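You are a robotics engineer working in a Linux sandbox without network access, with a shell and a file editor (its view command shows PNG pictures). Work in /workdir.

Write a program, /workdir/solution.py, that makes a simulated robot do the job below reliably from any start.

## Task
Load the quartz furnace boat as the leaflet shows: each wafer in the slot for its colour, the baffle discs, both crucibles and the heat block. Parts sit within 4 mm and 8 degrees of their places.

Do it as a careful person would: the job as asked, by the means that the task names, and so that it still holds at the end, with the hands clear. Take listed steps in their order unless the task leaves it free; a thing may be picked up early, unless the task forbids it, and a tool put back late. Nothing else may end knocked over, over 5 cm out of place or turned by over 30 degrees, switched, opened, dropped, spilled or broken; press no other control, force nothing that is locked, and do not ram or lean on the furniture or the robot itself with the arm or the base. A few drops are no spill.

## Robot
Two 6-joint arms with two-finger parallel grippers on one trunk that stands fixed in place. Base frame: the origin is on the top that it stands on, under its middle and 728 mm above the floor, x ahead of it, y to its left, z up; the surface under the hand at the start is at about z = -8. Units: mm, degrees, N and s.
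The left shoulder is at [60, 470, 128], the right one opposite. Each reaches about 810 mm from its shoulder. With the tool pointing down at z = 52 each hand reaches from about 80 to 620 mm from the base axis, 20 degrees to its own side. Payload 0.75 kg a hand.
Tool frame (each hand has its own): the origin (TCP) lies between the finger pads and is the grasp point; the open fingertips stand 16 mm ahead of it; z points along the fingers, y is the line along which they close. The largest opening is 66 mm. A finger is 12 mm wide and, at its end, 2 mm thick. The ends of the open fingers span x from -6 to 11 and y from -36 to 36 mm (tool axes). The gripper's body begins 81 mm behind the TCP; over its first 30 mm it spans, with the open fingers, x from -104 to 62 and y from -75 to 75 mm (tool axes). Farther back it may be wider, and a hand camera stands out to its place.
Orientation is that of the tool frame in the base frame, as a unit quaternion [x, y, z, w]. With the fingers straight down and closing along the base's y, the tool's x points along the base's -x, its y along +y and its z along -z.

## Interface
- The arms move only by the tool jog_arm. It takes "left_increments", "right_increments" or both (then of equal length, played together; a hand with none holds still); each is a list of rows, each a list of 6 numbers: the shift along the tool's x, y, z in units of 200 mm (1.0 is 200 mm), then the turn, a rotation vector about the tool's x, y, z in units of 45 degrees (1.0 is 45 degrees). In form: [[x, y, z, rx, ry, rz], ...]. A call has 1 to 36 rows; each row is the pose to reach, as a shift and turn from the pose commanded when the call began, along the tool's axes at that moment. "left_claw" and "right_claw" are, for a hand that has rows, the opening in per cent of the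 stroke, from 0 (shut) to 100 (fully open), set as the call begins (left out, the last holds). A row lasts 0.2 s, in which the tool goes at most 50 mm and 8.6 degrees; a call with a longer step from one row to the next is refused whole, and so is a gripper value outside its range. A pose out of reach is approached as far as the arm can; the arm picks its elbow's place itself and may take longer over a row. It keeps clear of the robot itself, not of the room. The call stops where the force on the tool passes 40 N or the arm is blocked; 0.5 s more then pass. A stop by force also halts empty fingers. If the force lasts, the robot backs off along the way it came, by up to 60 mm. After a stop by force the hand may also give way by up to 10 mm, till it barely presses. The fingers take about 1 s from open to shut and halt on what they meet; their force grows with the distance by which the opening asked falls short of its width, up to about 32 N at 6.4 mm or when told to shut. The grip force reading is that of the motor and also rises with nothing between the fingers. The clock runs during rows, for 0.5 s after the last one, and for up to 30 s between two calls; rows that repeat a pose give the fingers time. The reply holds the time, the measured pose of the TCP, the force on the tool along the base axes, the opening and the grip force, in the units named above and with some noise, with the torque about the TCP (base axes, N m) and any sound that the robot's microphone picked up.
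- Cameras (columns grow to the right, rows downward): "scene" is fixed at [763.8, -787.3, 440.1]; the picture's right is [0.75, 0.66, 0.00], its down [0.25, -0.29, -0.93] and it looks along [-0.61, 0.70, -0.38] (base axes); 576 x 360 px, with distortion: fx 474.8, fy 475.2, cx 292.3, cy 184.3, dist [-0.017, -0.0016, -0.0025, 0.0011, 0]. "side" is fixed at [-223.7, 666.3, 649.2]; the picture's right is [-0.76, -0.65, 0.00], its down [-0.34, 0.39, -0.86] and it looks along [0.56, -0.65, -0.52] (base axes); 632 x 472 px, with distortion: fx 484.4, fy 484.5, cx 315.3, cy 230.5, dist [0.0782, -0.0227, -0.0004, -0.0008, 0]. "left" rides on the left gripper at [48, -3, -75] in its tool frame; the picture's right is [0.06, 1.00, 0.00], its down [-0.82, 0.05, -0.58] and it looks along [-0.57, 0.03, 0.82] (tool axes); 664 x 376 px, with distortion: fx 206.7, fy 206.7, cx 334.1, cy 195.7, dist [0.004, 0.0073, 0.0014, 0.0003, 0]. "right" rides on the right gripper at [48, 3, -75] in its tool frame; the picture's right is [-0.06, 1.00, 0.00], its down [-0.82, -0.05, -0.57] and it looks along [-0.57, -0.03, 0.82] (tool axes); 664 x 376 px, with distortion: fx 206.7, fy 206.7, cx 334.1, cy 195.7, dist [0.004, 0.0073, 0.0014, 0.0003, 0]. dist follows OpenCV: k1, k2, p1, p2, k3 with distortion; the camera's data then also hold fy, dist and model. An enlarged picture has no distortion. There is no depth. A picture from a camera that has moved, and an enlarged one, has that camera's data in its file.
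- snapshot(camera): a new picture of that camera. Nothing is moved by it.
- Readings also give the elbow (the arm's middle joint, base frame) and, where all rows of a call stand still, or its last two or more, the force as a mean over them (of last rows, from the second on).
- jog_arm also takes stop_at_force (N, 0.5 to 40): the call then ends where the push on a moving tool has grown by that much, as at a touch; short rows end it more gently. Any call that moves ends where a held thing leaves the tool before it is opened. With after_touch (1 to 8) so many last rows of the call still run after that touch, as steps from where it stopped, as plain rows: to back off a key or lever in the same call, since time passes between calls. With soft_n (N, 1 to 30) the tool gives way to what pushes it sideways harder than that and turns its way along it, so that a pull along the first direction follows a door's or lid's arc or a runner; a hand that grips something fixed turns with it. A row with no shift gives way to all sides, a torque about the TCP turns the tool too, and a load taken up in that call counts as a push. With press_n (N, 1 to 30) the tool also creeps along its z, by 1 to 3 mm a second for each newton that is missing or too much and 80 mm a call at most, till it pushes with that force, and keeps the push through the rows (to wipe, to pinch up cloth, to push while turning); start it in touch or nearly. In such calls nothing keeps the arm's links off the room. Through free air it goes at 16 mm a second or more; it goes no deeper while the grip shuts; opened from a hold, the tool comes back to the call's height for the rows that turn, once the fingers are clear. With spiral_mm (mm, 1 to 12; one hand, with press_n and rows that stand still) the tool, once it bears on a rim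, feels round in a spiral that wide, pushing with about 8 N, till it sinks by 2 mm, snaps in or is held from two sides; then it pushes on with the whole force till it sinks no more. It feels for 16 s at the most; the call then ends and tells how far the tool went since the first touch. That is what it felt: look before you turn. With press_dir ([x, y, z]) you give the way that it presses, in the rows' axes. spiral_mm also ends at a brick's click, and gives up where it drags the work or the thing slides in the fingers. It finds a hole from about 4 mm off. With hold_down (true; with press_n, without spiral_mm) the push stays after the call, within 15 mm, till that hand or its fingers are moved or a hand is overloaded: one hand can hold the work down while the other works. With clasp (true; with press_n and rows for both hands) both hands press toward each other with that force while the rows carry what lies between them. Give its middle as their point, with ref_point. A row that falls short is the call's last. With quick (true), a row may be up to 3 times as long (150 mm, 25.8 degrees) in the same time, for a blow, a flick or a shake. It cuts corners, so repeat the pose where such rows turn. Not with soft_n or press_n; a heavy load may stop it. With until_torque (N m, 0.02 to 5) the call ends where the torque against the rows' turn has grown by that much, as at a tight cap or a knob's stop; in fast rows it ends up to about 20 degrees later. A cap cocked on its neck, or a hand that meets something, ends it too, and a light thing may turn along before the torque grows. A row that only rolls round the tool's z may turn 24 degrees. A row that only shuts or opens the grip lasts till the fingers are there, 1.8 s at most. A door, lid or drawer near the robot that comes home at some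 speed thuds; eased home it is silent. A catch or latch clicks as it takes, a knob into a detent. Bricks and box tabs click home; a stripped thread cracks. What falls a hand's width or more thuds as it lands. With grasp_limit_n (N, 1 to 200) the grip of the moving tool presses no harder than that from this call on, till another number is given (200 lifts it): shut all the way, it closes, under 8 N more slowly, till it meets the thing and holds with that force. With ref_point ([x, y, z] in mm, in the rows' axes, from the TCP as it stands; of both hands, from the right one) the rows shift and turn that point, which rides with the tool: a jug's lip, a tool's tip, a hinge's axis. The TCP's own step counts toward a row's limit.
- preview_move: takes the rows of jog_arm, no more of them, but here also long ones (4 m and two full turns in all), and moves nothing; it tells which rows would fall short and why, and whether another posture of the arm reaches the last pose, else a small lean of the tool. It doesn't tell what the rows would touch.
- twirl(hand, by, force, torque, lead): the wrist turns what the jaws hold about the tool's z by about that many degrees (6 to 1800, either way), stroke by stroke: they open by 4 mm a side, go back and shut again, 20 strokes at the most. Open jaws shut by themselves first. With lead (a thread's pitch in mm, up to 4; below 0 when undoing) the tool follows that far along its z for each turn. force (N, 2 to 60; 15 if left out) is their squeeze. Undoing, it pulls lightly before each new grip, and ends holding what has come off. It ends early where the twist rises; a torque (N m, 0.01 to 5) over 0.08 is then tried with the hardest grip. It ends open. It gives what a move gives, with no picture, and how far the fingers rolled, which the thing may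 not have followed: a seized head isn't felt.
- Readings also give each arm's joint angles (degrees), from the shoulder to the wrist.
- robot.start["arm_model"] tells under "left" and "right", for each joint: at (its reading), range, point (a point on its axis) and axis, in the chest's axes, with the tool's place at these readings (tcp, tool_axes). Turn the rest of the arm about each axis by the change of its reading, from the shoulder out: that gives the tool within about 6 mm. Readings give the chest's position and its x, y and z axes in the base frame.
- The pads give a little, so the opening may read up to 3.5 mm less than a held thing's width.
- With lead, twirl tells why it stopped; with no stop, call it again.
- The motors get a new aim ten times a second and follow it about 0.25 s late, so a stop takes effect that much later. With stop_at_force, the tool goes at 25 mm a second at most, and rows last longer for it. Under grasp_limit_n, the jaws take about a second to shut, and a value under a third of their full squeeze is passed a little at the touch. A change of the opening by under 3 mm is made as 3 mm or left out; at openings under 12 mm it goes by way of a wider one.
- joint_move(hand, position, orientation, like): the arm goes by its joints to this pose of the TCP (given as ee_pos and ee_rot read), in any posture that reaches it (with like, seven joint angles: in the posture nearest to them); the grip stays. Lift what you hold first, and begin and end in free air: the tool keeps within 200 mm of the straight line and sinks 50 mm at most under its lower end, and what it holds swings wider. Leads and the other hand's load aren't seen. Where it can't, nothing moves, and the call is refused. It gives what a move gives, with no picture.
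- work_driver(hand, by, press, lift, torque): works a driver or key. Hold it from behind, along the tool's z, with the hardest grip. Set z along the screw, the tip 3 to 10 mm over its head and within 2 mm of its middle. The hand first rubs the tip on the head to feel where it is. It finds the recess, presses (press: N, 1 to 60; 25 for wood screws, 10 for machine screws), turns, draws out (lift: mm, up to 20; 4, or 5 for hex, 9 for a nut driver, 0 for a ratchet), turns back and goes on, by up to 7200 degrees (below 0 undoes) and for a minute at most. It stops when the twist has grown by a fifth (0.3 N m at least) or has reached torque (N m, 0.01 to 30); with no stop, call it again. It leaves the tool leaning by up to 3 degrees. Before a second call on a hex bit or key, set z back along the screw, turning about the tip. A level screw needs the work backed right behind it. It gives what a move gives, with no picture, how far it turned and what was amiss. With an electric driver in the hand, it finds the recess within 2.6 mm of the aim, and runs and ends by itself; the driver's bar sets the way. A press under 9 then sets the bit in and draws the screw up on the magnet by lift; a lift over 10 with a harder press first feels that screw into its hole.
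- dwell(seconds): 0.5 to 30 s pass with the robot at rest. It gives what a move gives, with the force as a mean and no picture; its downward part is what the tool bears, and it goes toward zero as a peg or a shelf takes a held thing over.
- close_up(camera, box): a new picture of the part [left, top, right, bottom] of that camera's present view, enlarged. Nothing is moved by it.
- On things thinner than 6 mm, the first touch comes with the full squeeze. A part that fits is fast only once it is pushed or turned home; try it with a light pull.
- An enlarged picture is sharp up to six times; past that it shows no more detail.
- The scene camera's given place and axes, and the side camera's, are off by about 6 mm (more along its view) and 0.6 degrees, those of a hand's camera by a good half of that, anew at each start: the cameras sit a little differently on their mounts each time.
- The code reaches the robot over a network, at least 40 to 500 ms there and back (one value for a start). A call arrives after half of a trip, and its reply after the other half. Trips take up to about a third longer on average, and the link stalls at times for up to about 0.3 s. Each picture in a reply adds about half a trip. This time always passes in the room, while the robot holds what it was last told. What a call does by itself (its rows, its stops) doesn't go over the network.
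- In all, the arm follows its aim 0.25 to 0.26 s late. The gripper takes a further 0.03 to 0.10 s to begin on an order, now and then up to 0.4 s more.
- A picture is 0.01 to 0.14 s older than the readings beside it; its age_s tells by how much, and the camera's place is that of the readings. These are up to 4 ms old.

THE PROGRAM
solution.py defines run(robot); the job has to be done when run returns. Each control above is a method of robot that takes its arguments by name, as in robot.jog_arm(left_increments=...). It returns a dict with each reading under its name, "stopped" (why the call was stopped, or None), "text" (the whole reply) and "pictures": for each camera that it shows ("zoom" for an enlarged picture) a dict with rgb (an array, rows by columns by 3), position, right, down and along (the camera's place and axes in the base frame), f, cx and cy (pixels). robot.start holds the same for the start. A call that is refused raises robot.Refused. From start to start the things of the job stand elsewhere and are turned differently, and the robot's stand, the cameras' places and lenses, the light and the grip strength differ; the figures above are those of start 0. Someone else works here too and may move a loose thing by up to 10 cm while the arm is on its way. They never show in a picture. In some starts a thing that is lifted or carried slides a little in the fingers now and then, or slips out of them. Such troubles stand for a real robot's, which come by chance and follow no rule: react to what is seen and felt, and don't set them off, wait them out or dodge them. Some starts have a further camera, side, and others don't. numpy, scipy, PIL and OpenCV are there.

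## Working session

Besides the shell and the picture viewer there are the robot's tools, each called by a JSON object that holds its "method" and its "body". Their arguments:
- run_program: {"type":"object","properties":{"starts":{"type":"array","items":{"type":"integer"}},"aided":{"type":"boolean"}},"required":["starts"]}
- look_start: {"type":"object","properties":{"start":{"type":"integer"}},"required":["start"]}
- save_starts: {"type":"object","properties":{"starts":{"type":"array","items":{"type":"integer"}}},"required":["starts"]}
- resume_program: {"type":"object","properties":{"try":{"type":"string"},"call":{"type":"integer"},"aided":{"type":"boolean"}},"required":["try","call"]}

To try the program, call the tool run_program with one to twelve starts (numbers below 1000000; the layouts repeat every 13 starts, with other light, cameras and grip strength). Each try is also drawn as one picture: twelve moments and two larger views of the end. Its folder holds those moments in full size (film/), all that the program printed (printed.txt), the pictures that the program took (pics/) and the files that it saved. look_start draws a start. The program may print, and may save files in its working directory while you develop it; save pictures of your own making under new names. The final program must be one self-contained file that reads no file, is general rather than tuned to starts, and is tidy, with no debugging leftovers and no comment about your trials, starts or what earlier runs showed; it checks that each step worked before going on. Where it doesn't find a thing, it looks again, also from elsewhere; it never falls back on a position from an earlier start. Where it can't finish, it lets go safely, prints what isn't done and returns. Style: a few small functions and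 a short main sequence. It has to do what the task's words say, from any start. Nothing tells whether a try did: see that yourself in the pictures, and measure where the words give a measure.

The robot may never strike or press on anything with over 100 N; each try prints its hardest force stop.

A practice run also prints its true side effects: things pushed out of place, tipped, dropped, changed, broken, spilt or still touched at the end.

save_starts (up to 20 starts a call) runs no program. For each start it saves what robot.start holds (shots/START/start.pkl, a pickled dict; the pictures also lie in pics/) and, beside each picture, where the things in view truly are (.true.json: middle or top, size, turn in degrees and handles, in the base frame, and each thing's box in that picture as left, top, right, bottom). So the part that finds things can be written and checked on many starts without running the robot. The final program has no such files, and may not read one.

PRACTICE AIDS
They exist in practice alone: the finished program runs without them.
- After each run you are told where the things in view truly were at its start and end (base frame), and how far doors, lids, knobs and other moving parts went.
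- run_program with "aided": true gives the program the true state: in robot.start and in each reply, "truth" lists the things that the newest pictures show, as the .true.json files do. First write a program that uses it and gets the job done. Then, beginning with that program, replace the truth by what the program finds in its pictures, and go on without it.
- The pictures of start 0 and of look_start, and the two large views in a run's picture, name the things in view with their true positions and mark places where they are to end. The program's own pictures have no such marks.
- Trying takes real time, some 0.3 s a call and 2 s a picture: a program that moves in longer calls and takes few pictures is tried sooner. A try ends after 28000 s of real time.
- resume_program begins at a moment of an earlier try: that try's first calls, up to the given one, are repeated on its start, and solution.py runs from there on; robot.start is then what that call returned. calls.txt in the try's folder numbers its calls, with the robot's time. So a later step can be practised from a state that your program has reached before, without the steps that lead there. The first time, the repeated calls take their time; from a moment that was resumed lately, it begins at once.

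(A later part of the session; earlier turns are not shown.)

```bash
cd /workdir && wc -l src/*.py dev/*.py && cat src/a_geom.py src/b_vision.py
```

```text
   96 src/a_geom.py
  236 src/b_vision.py
  131 src/c_parts.py
  286 src/d_arm.py
  220 src/e_job.py
    9 dev/an2.py
   23 dev/exp.py
   56 dev/hooks.py
   26 dev/kin.py
   13 dev/lay.py
   16 dev/layouts.py
   38 dev/lib.py
    3 dev/looseonly.py
    1 dev/ly.py
   27 dev/m1.py
   68 dev/m2.py
   26 dev/m3.py
   47 dev/m4.py
   54 dev/m5.py
   48 dev/m6.py
   49 dev/m7.py
   52 dev/m8.py
   36 dev/m9.py
    9 dev/mont.py
   19 dev/off1.py
   20 dev/p1.py
    3 dev/show.py
   29 dev/t1.py
   22 dev/t2.py
   32 dev/t3.py
 1695 total
"""Load the quartz furnace boat in the leaflet's order.

All poses are 4 x 4 matrices in mm. Unless said otherwise they are in the boat's frame: the origin on
the bench under the boat's middle, x across the boat away from the robot, y along it to the left, z up.
A hand's pose is that of the point between its fingertips. The arms' readings are only roughly true,
so each hand finds its pose by matching the edges of the boat and racks in its camera's picture.
"""
import itertools
from dataclasses import dataclass, replace

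import cv2
import numpy as np
from numpy.linalg import inv, norm
from scipy.optimize import least_squares, linear_sum_assignment
from scipy.spatial.transform import Rotation

# ---------------------------------------------------------------- the work

SLOT_Y = -136.0 + 22.0 * np.arange(10)
POCKET_Y = (110.0, 166.0)
CRADLE_Y = -176.0
MARKS = np.array([(-42.0, y, 8.2) for y in (*SLOT_Y, *POCKET_Y)])
RACKS = ((-14.9, -304.8), (-14.9, 304.8))
RACK_X = (-60.0, -30.0, 0.0, 30.0, 60.0)
DISC_R, RACK_SEAT_Z, BOAT_SEAT_Z = 25.3, 35.1, 41.2
BOAT_TOP, RACK_TOP = 37.8, 31.9
RACK_BASE = (81.8, 30.2, 5.9)

# ---------------------------------------------------------------- the robot

SHOULDER = {"left": np.array([60.0, 470.0, 128.0]), "right": np.array([60.0, -470.0, 128.0])}
ELBOW, FOREARM, WRIST = np.array([59.55, 0.0, 300.0]), 300.0, 199.75
STROKE = 66.0
DOWN = np.diag([-1.0, 1.0, -1.0])


class Trouble(Exception):
    """A step did not work."""


def turn(axes, degrees):
    return Rotation.from_euler(axes, degrees, degrees=True).as_matrix()


def pose(position=(0, 0, 0), rotation=np.eye(3)):
    matrix = np.eye(4)
    matrix[:3, :3], matrix[:3, 3] = rotation, position
    return matrix


def nudge(step):
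    """The pose for a shift (mm) and a rotation vector (degrees)."""
    return pose(step[:3], cv2.Rodrigues(np.radians(step[3:]))[0])


def step_between(a, b):
    """The shift and rotation vector that lead from pose a to pose b, along a's axes."""
    change = inv(a) @ b
    return np.r_[change[:3, 3], Rotation.from_matrix(change[:3, :3]).as_rotvec(degrees=True)]


def moved(matrix, points):
    return np.asarray(points, float) @ matrix[:3, :3].T + matrix[:3, 3]


def raised(matrix, height):
    return pose((0, 0, height)) @ matrix


def hand_pose(position, yaw=0.0, tilt=0.0):
    """Fingers down, closing across the heading yaw, and pointing toward it by tilt."""
    return pose(position, turn("ZY", [yaw, -tilt]) @ DOWN)


FINGERTIP = pose((2.0, 0.0, 15.0))


def tool_from_joints(side, q):
    """The TCP's pose in the base frame."""
    upper = turn("ZY", q[:2])
    fore = upper @ turn("y", q[2])
    tool = fore @ turn("ZYZ", q[3:])
    return pose(SHOULDER[side] + upper @ ELBOW + fore[:, 2] * FOREARM + tool[:, 2] * WRIST, tool)


def joints_from_tool(side, tool):
    wrist = tool[:3, 3] - tool[:3, 2] * WRIST - SHOULDER[side]
    upper, crook = norm(ELBOW), np.arctan2(ELBOW[0], ELBOW[2])
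    bend = np.arccos(np.clip((wrist @ wrist - upper ** 2 - FOREARM ** 2) / (2 * upper * FOREARM), -1, 0.995))
    lean = np.arctan2(norm(wrist[:2]), wrist[2]) - np.arctan2(FOREARM * np.sin(bend), upper + FOREARM * np.cos(bend))
    q = np.degrees([np.arctan2(wrist[1], wrist[0]), lean - crook, bend + crook])
    rest = turn("ZY", [q[0], q[1] + q[2]]).T @ tool[:3, :3]
    return np.r_[q, np.degrees([np.arctan2(rest[1, 2], rest[0, 2]), np.arccos(np.clip(rest[2, 2], -1, 1)),
                                np.arctan2(rest[2, 1], -rest[2, 0])])]


# ---------------------------------------------------------------- edges to be seen
# An edge point is a row of: place (3), direction (3), sign (1 where it is brighter on its left as seen
# from above, -1 where darker, 0 if unknown), and a side (3) from which the edge is no outline.

def line_edge(a, b, sign, not_from=(0, 0, 0), spacing=3.5):
    a, b = np.array(a, float), np.array(b, float)
    count = max(2, int(norm(b - a) / spacing))
    places = a + np.outer((np.arange(count) + 0.8) / (count + 0.6), b - a)
    return np.c_[places, np.tile([*(b - a) / norm(b - a), sign, *not_from], (count, 1))]


def face_edges(x0, x1, y0, y1, z, sign, outline=False, spacing=3.5):
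    corners = [(x0, y0, z), (x1, y0, z), (x1, y1, z), (x0, y1, z), (x0, y0, z)]
    outward = np.array([(0, -1, 0), (1, 0, 0), (0, 1, 0), (-1, 0, 0)]) * outline
    return np.vstack([line_edge(a, b, sign, out, spacing) for a, b, out in zip(corners, corners[1:], outward)])


def slab_edges(x0, x1, y0, y1, z0, z1, sign):
    return np.vstack([face_edges(x0, x1, y0, y1, z0, sign, spacing=5),
                      face_edges(x0, x1, y0, y1, z1, sign, outline=True, spacing=5)])


def tooth_edges(slots, wide, top, end):
    """The tops of two rows of teeth along y; the slots numbered in wide are cut for thick discs."""
    gaps = [3.8 if i in wide else 2.5 for i in range(len(slots))]
    starts = [slots[0] - end, *np.add(slots, gaps)]
    ends = [*np.subtract(slots, gaps), slots[-1] + end]
    return np.vstack([face_edges(x, x + 10.1, a, b, top, 1) for a, b in zip(starts, ends) for x in (-23.6, 13.5)])


def moved_edges(matrix, edges):
    rotation = matrix[:3, :3].T
    return np.c_[moved(matrix, edges[:, :3]), edges[:, 3:6] @ rotation, edges[:, 6], edges[:, 7:] @ rotation]


def fixed_edges():
    parts = [face_edges(x - 7.1, x + 7.1, y - 6.65, y + 6.65, z, 1) for x, y, z in MARKS]
    parts += [slab_edges(-52, 39.9, -215, 215, 2, 6.7, -1), slab_edges(-23.9, 23.9, -197.4, 197.4, 8.1, 11.4, 1),
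              tooth_edges(SLOT_Y, (0, 9), BOAT_TOP, 10)]
    length, width, height = RACK_BASE
    for x, y in RACKS:
        parts += [slab_edges(x - length, x + length, y - width, y + width, 1.0, height, 1),
                  moved_edges(pose((x, y, 0), turn("z", 90)), tooth_edges(RACK_X, (2,), RACK_TOP, 7))]
    return np.vstack(parts)


def fixed_boxes():
    """The fixed solids, each as its lowest and highest corner."""
    boxes = [(-52, -215, 0, 39.9, 215, 6.7), (-23.9, -197.4, 8, 23.9, 197.4, 11.4),
             (-23.6, -146, 11, -13.5, 72, BOAT_TOP), (13.5, -146, 11, 23.6, 72, BOAT_TOP),
             (-17, 84, 11, 17, 192, 19), (-25, -197, 11, 25, -155, 27), (96, -212, 0, 156, -172, 20)]
    boxes += [(x, y - 11, 8, x + 6, y + 11, 16) for x in (-30.5, 24.5) for y in (-176, 138)]
    boxes += [(-16, y, 8, 16, y + 7, 16) for y in (-205.5, 198.5)]
    length, width, height = RACK_BASE
    for x, y in RACKS:
        boxes += [(x - length, y - width, 0, x + length, y + width, height)]
        boxes += [(x - 67, y + side, height, x + 67, y + side + 10.1, RACK_TOP) for side in (-23.6, 13.5)]
    return np.array(boxes, float).reshape(-1, 2, 3)


EDGES, BOXES = fixed_edges(), fixed_boxes()


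def fixed_distance(points):
    points = np.asarray(points)[..., None, :]
    return norm(np.maximum(BOXES[:, 0] - points, points - BOXES[:, 1]).clip(0), axis=-1).min(-1)


def finger_outline(opening, side):
    """A finger's outline as its hand's camera sees it, in the hand's frame."""
    corners = np.array([(10.85, 15.05, -30), (5, 1.5, 0), (5, -0.07, 0), (-5, -0.13, 0), (-19.6, 3.98, -40)])
    return (corners + (0, opening / 2, 0)) * (1, side, 1)


def finger_edges(opening):
    return np.vstack([line_edge(a, b, -side, spacing=1.0) for side in (-1, 1)
                      for a, b in itertools.pairwise(finger_outline(opening, side))])


def in_sight(points, eye, parts):
    """Which points have no fixed solid and none of the parts between them and the eye."""
    rays = eye - points
    rays = rays / norm(rays, axis=1, keepdims=True) + 1e-9
    spans = (BOXES + [[0.15], [-0.15]] - points[:, None, None]) / rays[:, None, None]
    free = (spans.max(2).min(2) < np.maximum(spans.min(2).max(2), 0)).all(1)
    for part in parts:
        local, along = moved(inv(part.at), points), rays @ part.at[:3, :3]
        enter, leave = np.sort((np.array([[-0.5], [0.5]]) * part.width - local[:, 1]) / along[:, 1], axis=0)
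        local, along = local[:, ::2], along[:, ::2]
        nearest = np.clip(-(local * along).sum(1) / (along * along).sum(1), np.maximum(enter, 0), leave)
        free &= (leave < 0.1) | (norm(local + along * nearest[:, None], axis=1) > part.radius - 0.05)
    return free


# ---------------------------------------------------------------- matching edges in a picture

@dataclass
class View:
    """An undistorted picture, its lens, its camera's pose, the colour of white in it, and where the fingers are."""
    rgb: np.ndarray
    focal: float
    centre: np.ndarray
    camera: np.ndarray
    white: np.ndarray
    fingers: np.ndarray

    @property
    def eye(self):
        return self.camera[:3, 3]

    def pixels(self, points, camera=None):
        local = moved(inv(self.camera if camera is None else camera), points)
        return local[..., :2] / np.maximum(local[..., 2:], 1.0) * self.focal + self.centre

    def on_level(self, pixels, z):
        """Where the pixels' rays meet the level z."""
        rays = np.c_[(np.atleast_2d(pixels) - self.centre) / self.focal, np.ones(np.size(pixels) // 2)]
        rays = rays @ self.camera[:3, :3].T
        return self.eye + rays * ((z - self.eye[2]) / np.minimum(rays[:, 2:], -0.05))

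    def inside(self, pixels, margin=4):
        return ((pixels >= margin) & (pixels < np.array(self.rgb.shape[1::-1]) - margin - 1)).all(-1)

    def colour(self, points):
        return np.median(sample(self.rgb, self.pixels(points)), 0) / self.white

    def slopes(self, points):
        """How the points' pixels change with a nudge of the camera: points x 2 x 6."""
        return np.stack([(self.pixels(points, self.camera @ nudge(0.01 * step)) - self.pixels(points)) / 0.01
                         for step in np.eye(6)], -1)

    def normals(self, edges):
        along = self.pixels(edges[:, :3] + 0.1 * edges[:, 3:6]) - self.pixels(edges[:, :3])
        return np.c_[along[:, 1], -along[:, 0]] / (norm(along, axis=1, keepdims=True) + 1e-9)


def sample(image, pixels):
    grid = np.float32(pixels).reshape(-1, pixels.shape[-2], 2)
    values = cv2.remap(image, grid, None, cv2.INTER_LINEAR, borderMode=cv2.BORDER_REPLICATE)
    return values.reshape(pixels.shape[:-1] + image.shape[2:])


def search_camera(view, edges, spread):
    """Move the view's camera to the best of many poses drawn from the covariance spread."""
    edges = edges[::max(1, len(edges) // 250)]
    random = np.random.default_rng(0)
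    scale = np.linalg.cholesky(spread)
    pixels, normals = view.pixels(edges[:, :3]), view.normals(edges)
    slopes = view.slopes(edges[:, :3]) @ scale
    doubt = np.sqrt((slopes ** 2).sum((1, 2)).mean())
    widest = 2.5 * view.focal / np.median(norm(edges[:, :3] - view.eye, axis=1))
    best, width = np.zeros((1, 6)), 1.3
    while True:
        blur = np.clip(doubt * width / 3, 1.2, max(widest, 1.2))
        grey = cv2.GaussianBlur(view.rgb.mean(2), (0, 0), blur)
        gradient = np.dstack([cv2.Sobel(grey, -1, 1, 0), cv2.Sobel(grey, -1, 0, 1)]) * np.float32(blur / 100)
        tries = np.vstack([best, best[np.arange(3000) % len(best)] + width * random.normal(size=(3000, 6))])
        contrast = np.tanh((sample(gradient, pixels + np.einsum("pij,tj->tpi", slopes, tries)) * normals).sum(2))
        score = np.where(edges[:, 6] == 0, abs(contrast), contrast * edges[:, 6]).mean(1) - 0.003 * (tries ** 2).sum(1)
        best, width = tries[np.argsort(-score)[:40]], width / 2
        if doubt * width < 1.5:
            view.camera = view.camera @ nudge(scale @ best[0])
            return


def edge_offsets(view, edges, reach):
    """For each edge point, the pixels along its normal to the picture's edge; nan where there is none."""
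    offsets = np.arange(-reach - 1, reach + 1.1, 0.5)
    grid = view.pixels(edges[:, :3])[:, None] + view.normals(edges)[:, None] * offsets[:, None]
    colours = sample(cv2.GaussianBlur(view.rgb, (0, 0), 0.8), grid)
    change = colours[:, 2:] - colours[:, :-2]
    strength = norm(change, axis=2) * np.where(change.sum(2) * edges[:, 6:7] < 0, -1, 1)
    before, here, after = strength[:, :-2], strength[:, 1:-1], strength[:, 2:]
    peaks = np.where((here >= before) & (here > after) & (here > 5), here, 0) / (1 + (offsets[2:-2] / reach) ** 2)
    at = np.arange(len(edges)), peaks.argmax(1)
    fine = 0.25 * (before[at] - after[at]) / np.minimum(before[at] - 2 * here[at] + after[at], -1e-6)
    return np.where(peaks[at] > 0, offsets[2:-2][at[1]] + fine, np.nan)


def adjust_camera(view, points, targets, normals, guess, spread, tolerance):
    """Move the camera so that the points meet their target pixels along the normals; give its covariance."""
    for _ in range(4):
        slopes = np.einsum("pi,pij->pj", normals, view.slopes(points))
        misses = ((targets - view.pixels(points)) * normals).sum(1)
        weighted = slopes.T * (0.7 / (1 + (misses / tolerance) ** 2))
        left = inv(weighted @ slopes + inv(spread))
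        view.camera = view.camera @ nudge(left @ (weighted @ misses + inv(spread) @ step_between(view.camera, guess)))
    return left


def match_edges(view, edges_in, spread):
    """Correct the view's camera by the edges edges_in(view); give its covariance and the share that fit."""
    guess, left = view.camera, spread
    if len(edges_in(view)) < 40:
        return spread, 0.0
    search_camera(view, edges_in(view), spread)
    for reach in (6, 4, 3, 2):
        edges = edges_in(view)
        offsets = edge_offsets(view, edges, reach) if len(edges) else np.zeros(0)
        found = np.isfinite(offsets)
        if found.sum() < 25:
            return spread, 0.0
        points, normals = edges[found, :3], view.normals(edges[found])
        targets = view.pixels(points) + normals * offsets[found, None]
        left = adjust_camera(view, points, targets, normals, guess, spread, reach / 4)
    return left, np.mean(abs(edge_offsets(view, edges, 3)) < 1.0)


def level_map(view, z, half=450):
    """The picture laid flat on the level z at 1 px per mm, and the x, y of its first row and column."""
    origin = view.eye[:2] - half
    x, y = np.mgrid[:2 * half, :2 * half]
    pixels = view.pixels(np.dstack([x + origin[0], y + origin[1], np.full(x.shape, z)]))
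    return sample(view.rgb, pixels) * view.inside(pixels, 0)[..., None], origin


def find_marks(view):
    """The x, y of the twelve colour marks beside the boat, or None."""
    flat, origin = level_map(view, MARKS[0, 2])
    bright = cv2.GaussianBlur(flat.max(2), (0, 0), 1)
    dark, light = cv2.erode(bright, np.ones((19, 19))), cv2.dilate(bright, np.ones((7, 7)))
    spots = (bright > (dark + light) / 2) & (bright > 1.25 * dark + 8)
    _, _, stats, centres = cv2.connectedComponentsWithStats(np.uint8(spots), connectivity=4)
    square = (stats[:, 2:4].min(1) > 8) & (stats[:, 2:4].max(1) < 23) & (stats[:, 4] > 90)
    centres = centres[square, ::-1] + origin
    length = MARKS[-1, 1] - MARKS[0, 1]
    for first, last in itertools.permutations(centres, 2):
        if abs(norm(last - first) / length - 1) < 0.15:
            expected = first + np.outer((MARKS[:, 1] - MARKS[0, 1]) / length, last - first)
            misses = norm(expected[:, None] - centres, axis=2)
            pairs = linear_sum_assignment(misses ** 2)
            if misses[pairs].max() < 14:
                return centres[pairs[1]]
    return None
```

```bash
cd /workdir && cat src/c_parts.py src/e_job.py
```

```text
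# ---------------------------------------------------------------- the parts

def circle(count):
    angles = np.linspace(0, 2 * np.pi, count, endpoint=False)
    return np.c_[np.cos(angles), 0 * angles, np.sin(angles)]


# How far a part may be from a guess at its pose: mm along and degrees about its x, y and z.
ON_BENCH = np.array([30, 30, 1, 0.5, 0.5, 60])
IN_FINGERS = np.array([10, 1, 10, 1, 15, 2])
IN_SEAT = np.array([5, 5, 4, 8, 8, 8])
IN_SLOT = np.array([1.5, 1, 2, 2, 0.1, 2])


@dataclass(eq=False)
class Part:
    """A part, gripped across its width, its y. Where it is in the way it counts as a cylinder round that axis.

    The fingers come with an opening wider than it by spare, and stop short of its middle by hold.
    Raised by lead it is clear of its seat.
    """
    name: str
    seat: np.ndarray = None
    at: np.ndarray = None
    in_hand: np.ndarray = None
    hue: tuple = None
    saturation: float = None

    def distance(self, points):
        local = moved(inv(self.at), points)
        outside = np.c_[norm(local[:, ::2], axis=1) - self.radius, abs(local[:, 1]) - self.width / 2]
        return norm(outside.clip(0), axis=1)

    def grasp(self, at, flip, tilt):
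        """The hand's pose on the part, if the part has the pose at."""
        yaw = np.degrees(np.arctan2(-at[0, 1], at[1, 1]))
        return hand_pose(at[:3, 3], yaw + flip, tilt) @ pose((0, 0, -self.hold))

    def is_seated(self):
        miss = inv(self.seat) @ self.at
        axes = abs(np.diag(miss)[:3]) if isinstance(self, Crucible) else abs(miss[1, 1])
        return norm(miss[:3, 3]) < 3.5 and np.min(axes) > np.cos(np.radians(7))


class Disc(Part):
    radius, width, hold, spare, lead = DISC_R, 1.0, 7.0, 13.0, 28.0

    def rim(self, eye):
        """The edges of its outline as seen from eye."""
        outward, eye = circle(150), moved(inv(self.at), eye)
        places = outward * self.radius
        places[:, 1] = np.sign(eye[1]) * np.sign(self.radius - outward @ eye) * self.width / 2
        return moved_edges(self.at, np.c_[places, np.cross(outward, (0, 1, 0)), np.zeros((len(places), 4))])


class Baffle(Disc):
    width = 3.0


class Block(Part):
    radius, width, hold, spare, lead, height = 23.5, 30.0, 4.0, 16.0, 18.0, 23.5

    def patch(self, eye):
        """Points round its coloured patch as seen from eye, in its own frame."""
        return np.vstack([(self.radius - 0.3) * circle(48) + (0, side * self.width / 2, 0) for side in (-1, 1)])


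class Crucible(Part):
    radius, width, hold, spare, lead, height = 24.6, 26.0, 1.0, 16.0, 13.0, 11.0

    def patch(self, eye):
        """The corners of the powder that shows past the rim from eye, in its own frame."""
        half, depth = np.array([19.3, 10.1]), 4.5
        rim = half * [(1, 1), (1, -1), (-1, 1), (-1, -1)]
        shown = np.clip(rim + (rim - eye[:2]) * depth / max(eye[2] - self.height, 10), -half, half)
        return np.c_[shown, np.full(4, self.height - depth)]


def blobs(view, part):
    """The outlines of the patches in the view that have the part's colour, drawn at several thresholds."""
    smooth = np.float32(cv2.GaussianBlur(view.rgb, (0, 0), 0.8) / view.white)
    hue, saturation, _ = cv2.split(cv2.cvtColor(smooth, cv2.COLOR_RGB2HSV))
    for share in (0.5, 0.65, 0.8):
        mask = (hue > part.hue[0]) & (hue < part.hue[1]) & (saturation > share * part.saturation) & (view.fingers == 0)
        mask = cv2.morphologyEx(np.uint8(mask), cv2.MORPH_OPEN, np.ones((3, 3)))
        for outline in cv2.findContours(mask, cv2.RETR_LIST, cv2.CHAIN_APPROX_SIMPLE)[0]:
            if -cv2.contourArea(outline, oriented=True) > max(30, 0.8 * cv2.contourArea(cv2.convexHull(outline))):
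                yield np.float64(outline[:, 0])


def fit_patch(view, part, outline, guess, freedom):
    """The misfit (mm) and the pose near the guess at which the part's patch best fills the outline."""
    ways = circle(24)[:, ::2].T
    reach = (outline @ ways).max(0) + 1
    scale = moved(inv(view.camera), guess[:3, 3])[2] / view.focal

    def misses(step):
        at = guess @ nudge(step * freedom)
        pixels = view.pixels(moved(at, part.patch(moved(inv(at), view.eye))))
        return np.r_[((pixels @ ways).max(0) - reach) * scale, 0.8 * step]

    best = least_squares(misses, np.zeros(6), method="lm", xtol=1e-3, ftol=1e-3)
    return np.sqrt(np.mean(best.fun ** 2)), guess @ nudge(best.x * freedom)


def fit_near(view, part, guess, freedom):
    """The part's pose if it shows at about the guess, else None."""
    pixels = view.pixels(moved(guess, part.patch(moved(inv(guess), view.eye))))
    fits = [fit_patch(view, part, outline, guess, freedom) for outline in blobs(view, part)
            if norm(outline.mean(0) - pixels.mean(0)) < np.ptp(pixels, axis=0).max()]
    misfit, at = min(fits, key=lambda fit: fit[0], default=(np.inf, None))
    return at if misfit < 1.5 else None


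def sightings(view, part):
    """The misfit and pose of each patch that could be the part standing on the bench."""
    for outline in blobs(view, part):
        shape = view.on_level(outline, 20.0)
        x, y, _ = (shape.min(0) + shape.max(0)) / 2
        if 25 < np.ptp(shape, axis=0).max() < 130 and abs(x) < 370 and abs(y) < 540 and fixed_distance((x, y, 0)) > 5:
            fits = [fit_patch(view, part, outline, pose((x, y, part.height), turn("z", yaw)), ON_BENCH)
                    for yaw in range(0, 180, 45)]
            misfit, at = min(fits, key=lambda fit: fit[0])
            if misfit < 3:
                yield misfit, at


def tint(colour):
    return colour / colour.mean()


# ---------------------------------------------------------------- looking round

PARKED = {"left": hand_pose((300, 470, 220)), "right": hand_pose((320, -450, 220))}
BOAT_LOOKOUTS = {"left": [(-40, 150, 180), (-10, 110, 200), (-70, 130, 160)],
                 "right": [(270, -140, 180), (230, -100, 210), (320, -180, 210), (280, -50, 230), (370, -130, 210)]}
RACK_LOOKOUTS = [hand_pose((105, -305, 125), 90), hand_pose((-135, 270, 125), 90, 35)]
BENCH_LOOKOUTS = [hand_pose((x, y, 250), 0, tilt) for x, y, tilt in
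                  [(220, -230, -12), (330, -250, 0), (390, -250, 20), (380, -60, 20), (320, -80, 0), (200, -30, -14)]]


def discs_in_rack(x, y):
    """A rack's discs; only its middle slot is cut for a thick one."""
    return [(Disc if along else Baffle)("disc", at=pose((x + along, y, RACK_SEAT_Z), turn("z", 90))) for along in RACK_X]


def loose_parts():
    oxide, sulfur = (pose((0, y, 23.0), turn("z", 90)) for y in POCKET_Y)
    return [Crucible("oxide crucible", oxide, hue=(95, 160), saturation=0.43),
            Crucible("sulfur crucible", sulfur, hue=(44, 70), saturation=0.72),
            Block("heat block", pose((0, CRADLE_Y, 40.0)), hue=(20, 48), saturation=0.32)]


def call_on(arms, side):
    """Make way for the arm of that side, and have it find the boat if it has not yet."""
    arm, other = arms[side], arms["left" if side == "right" else "right"]
    if not other.parked:
        other.travel(other.from_base(PARKED[other.side]))
    arm.parked, other.parked = False, True
    if arm.knows_boat:
        return arm
    for place in BOAT_LOOKOUTS[side]:
        arm.go(hand_pose(place) if other.knows_boat else arm.from_base(hand_pose(place)))
        if arm.calibrate() and arm.find_boat(first=not other.knows_boat):
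            return arm
    raise Trouble(f"the {side} camera does not find the boat")


def read_colours(arm, racks):
    """Give each disc the slot whose mark has its colour; return the discs in the leaflet's order."""
    view = arm.look(WIDE)
    marks = np.array([tint(view.colour(mark + 3 * circle(12)[:, [0, 2, 1]])) for mark in MARKS[1:9]])
    faces = {}
    for lookout, rack in zip(RACK_LOOKOUTS, racks):
        arm.travel(lookout)
        view = arm.locate([WIDE])
        for disc in rack:
            if not isinstance(disc, Baffle):
                points = moved(disc.at, np.vstack([radius * circle(30) for radius in (6, 11, 15, 18, 21)]))
                faces[disc] = tint(view.colour(points[arm.unhidden(view, points, disc)]))
    matches = linear_sum_assignment(norm(np.array(list(faces.values()))[:, None] - marks, axis=2) ** 2)[1]
    baffles = [disc for rack in racks for disc in rack if disc not in faces]
    steps = [(0 if np.ptp(marks[match]) > 0.25 else 1, match + 1, disc) for disc, match in zip(faces, matches)]
    steps = sorted(steps + [(2, slot, disc) for disc, slot in zip(baffles, (0, 9))])
    for kind, slot, disc in steps:
        disc.name = f"{('coated wafer', 'dummy wafer', 'baffle disc')[kind]} of slot {slot + 1}"
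        disc.seat = pose((0, SLOT_Y[slot], BOAT_SEAT_Z))
    return [disc for _, _, disc in steps]


def search_bench(arm, parts):
    """Look over the bench and put each part where most views agree that it is, or None."""
    seen = {part: [] for part in parts}
    for lookout in BENCH_LOOKOUTS:
        arm.travel(arm.from_base(lookout))
        view = arm.look(WIDE)
        for part in parts:
            seen[part] += sightings(view, part)
    for part, found in seen.items():
        support = [sum(1 / (1 + misfit ** 2) for misfit, other in found if norm((other - at)[:3, 3]) < 25) for _, at in found]
        part.at = found[np.argmax(support - 0.01 * np.array([misfit for misfit, _ in found]))][1] if found else None


# ---------------------------------------------------------------- moving a part

TILTS = range(-40, 66, 5)


def plan(arms, part):
    """The arm, and its poses on the part where it is and in its seat, that strain least."""
    def rated(arm, at, opening):
        hands = {(flip, tilt): part.grasp(at, flip, tilt) for flip in (0, 180) for tilt in TILTS}
        return [(max(arm.strain(hand, opening, part), arm.strain(at_carry_height(hand), opening, part)), hand, *key)
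                for key, hand in hands.items()]

    options = []
    for arm in arms.values():
        for (cost, take, _, tilt), (seat_cost, give, seat_flip, seat_tilt) in itertools.product(
                rated(arm, part.at, part.width + part.spare), rated(arm, part.seat, part.width + 7)):
            if tilt == seat_tilt if isinstance(part, Crucible) else seat_flip == 0:
                way = norm(step_between(arm.hand, take)[3:])
                options.append((cost + seat_cost + 0.4 * abs(tilt) + 1.4 * abs(seat_tilt) + 0.03 * way, arm.side, take, give))
    return min(options, key=lambda option: option[0])[1:]


def sight_on_bench(arm, part):
    """Find a loose part anew below the hand."""
    for box in (NEAR, WIDE):
        found = [fit for fit in sightings(arm.look(box), part) if fit[0] < 1.6]
        if found:
            part.at = min(found, key=lambda fit: fit[0])[1]
            return
    part.at = None
    raise Trouble("it is no longer where it was seen")


def disc_shows(arm, view, disc):
    """Whether the disc's outline shows at about its pose, which is corrected by it."""
    def rim_in(trial):
        edges = disc.rim(trial.eye)
        return edges[arm.unhidden(view, edges[:, :3], disc)]

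    slopes = np.array([step_between(view.camera, disc.at @ nudge(step) @ inv(disc.at) @ view.camera) for step in np.diag(IN_SLOT)])
    trial = replace(view)
    if match_edges(trial, rim_in, slopes.T @ slopes)[1] < 0.55:
        return False
    disc.at = view.camera @ inv(trial.camera) @ disc.at
    return True


def approach(arms, part):
    """Bring a hand over the part, following it if it has been moved; give the arm and its two poses on the part."""
    for _ in range(4):
        side, take, give = plan(arms, part)
        arm = call_on(arms, side)
        arm.grip(part.width + part.spare)
        if isinstance(part, Disc):
            arm.travel(take @ pose((0, 0, -32)))
            arm.aim(lambda view: take @ pose((0, 0, -28)), within=1.2)
            return arm, take, give
        for distance in (80, 32):
            before = part.at
            arm.travel(take @ pose((0, 0, -distance)))
            sight_on_bench(arm, part)
            tilt = -arm.angles(take)[1]
            take, last = min((part.grasp(part.at, flip, tilt) for flip in (0, 180)), key=lambda hand: norm(hand - take)), take
            if norm(step_between(last, take)) > 18:
                break
        else:
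            arm.settle(take @ pose((0, 0, -28)), within=1.2)
            return arm, take, give
    raise Trouble("it does not stay in one place")


def pick_up(arm, part, take):
    arm.go(take, pace=8)
    if isinstance(part, Disc):
        arm.look()
    arm.settle(take, within=1.0)
    arm.grip(0)
    say('opening', arm.opening, 'miss', step_between(take, arm.hand))
    if not -4 < arm.opening - part.width < 1.5:
        raise Trouble("the fingers did not close on it")
    arm.held, part.in_hand = part, inv(take) @ part.at
    part.in_hand[[0, 2], 3] = (inv(arm.hand) @ part.at)[[0, 2], 3]
    arm.go(raised(take, 30), pace=8)


def check_hold(view, part):
    """See that the part is still in the fingers, and how it sits there now."""
    if not isinstance(part, Disc):
        at = fit_near(view, part, part.at, IN_FINGERS)
        if at is None:
            raise Trouble("it does not show in the fingers")
        part.in_hand, part.at = part.in_hand @ inv(part.at) @ at, at


def set_down(arm, part, seat):
    def over_seat(view, height):
        check_hold(view, part)
        return raised(seat @ inv(part.in_hand), height)

    arm.travel(at_carry_height(over_seat(arm.view(), 0)))
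    arm.go(over_seat(arm.locate(), part.lead))
    goal = arm.aim(lambda view: over_seat(view, part.lead), within=0.7)
    arm.go(raised(goal, -part.lead), pace=5)
    goal = over_seat(arm.locate(), 0)
    if not part.is_seated():
        arm.settle(goal)
        check_hold(arm.locate(), part)
    say('down', part.name, step_between(seat, part.at), 'in_hand', part.in_hand[:3, 3])
    arm.held = None
    arm.grip(part.width + 7)
    arm.go(arm.hand @ pose((0, 0, -30)), pace=8)


def check_seat(arm, part):
    """Look whether the part sits in its seat."""
    part.at = part.seat
    if isinstance(part, Disc):
        arm.travel(pose((0, -70 if arm.side == "right" else 70, 0)) @ at_carry_height(arm.hand))
        say('shows', disc_shows(arm, arm.locate(), part))
    else:
        at = fit_near(arm.locate(), part, part.seat, IN_SEAT)
        say('shows', at is not None)
        part.at = part.seat if at is None else at
    say('SEATED', part.name, step_between(part.seat, part.at), part.is_seated())


def load(arms, part):
    arm, take, give = approach(arms, part)
    seat = give @ inv(take) @ part.at
    pick_up(arm, part, take)
    set_down(arm, part, seat)
    check_seat(arm, part)


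def run(robot):
    racks, loose, estimate = [discs_in_rack(*rack) for rack in RACKS], loose_parts(), Estimate()
    arms = {side: Arm(robot, side, estimate, sum(racks, loose)) for side in SHOULDER}
    for arm in arms.values():
        arm.swing(PARKED[arm.side])
        arm.parked = True
    arm = call_on(arms, "right")
    discs = read_colours(arm, racks)
    search_bench(arm, loose)
    for part in discs + loose:
        say('PART', part.name, None if part.at is None else part.at[:3, 3])
        load(arms, part)
    for arm in arms.values():
        arm.travel(arm.from_base(PARKED[arm.side]))
```

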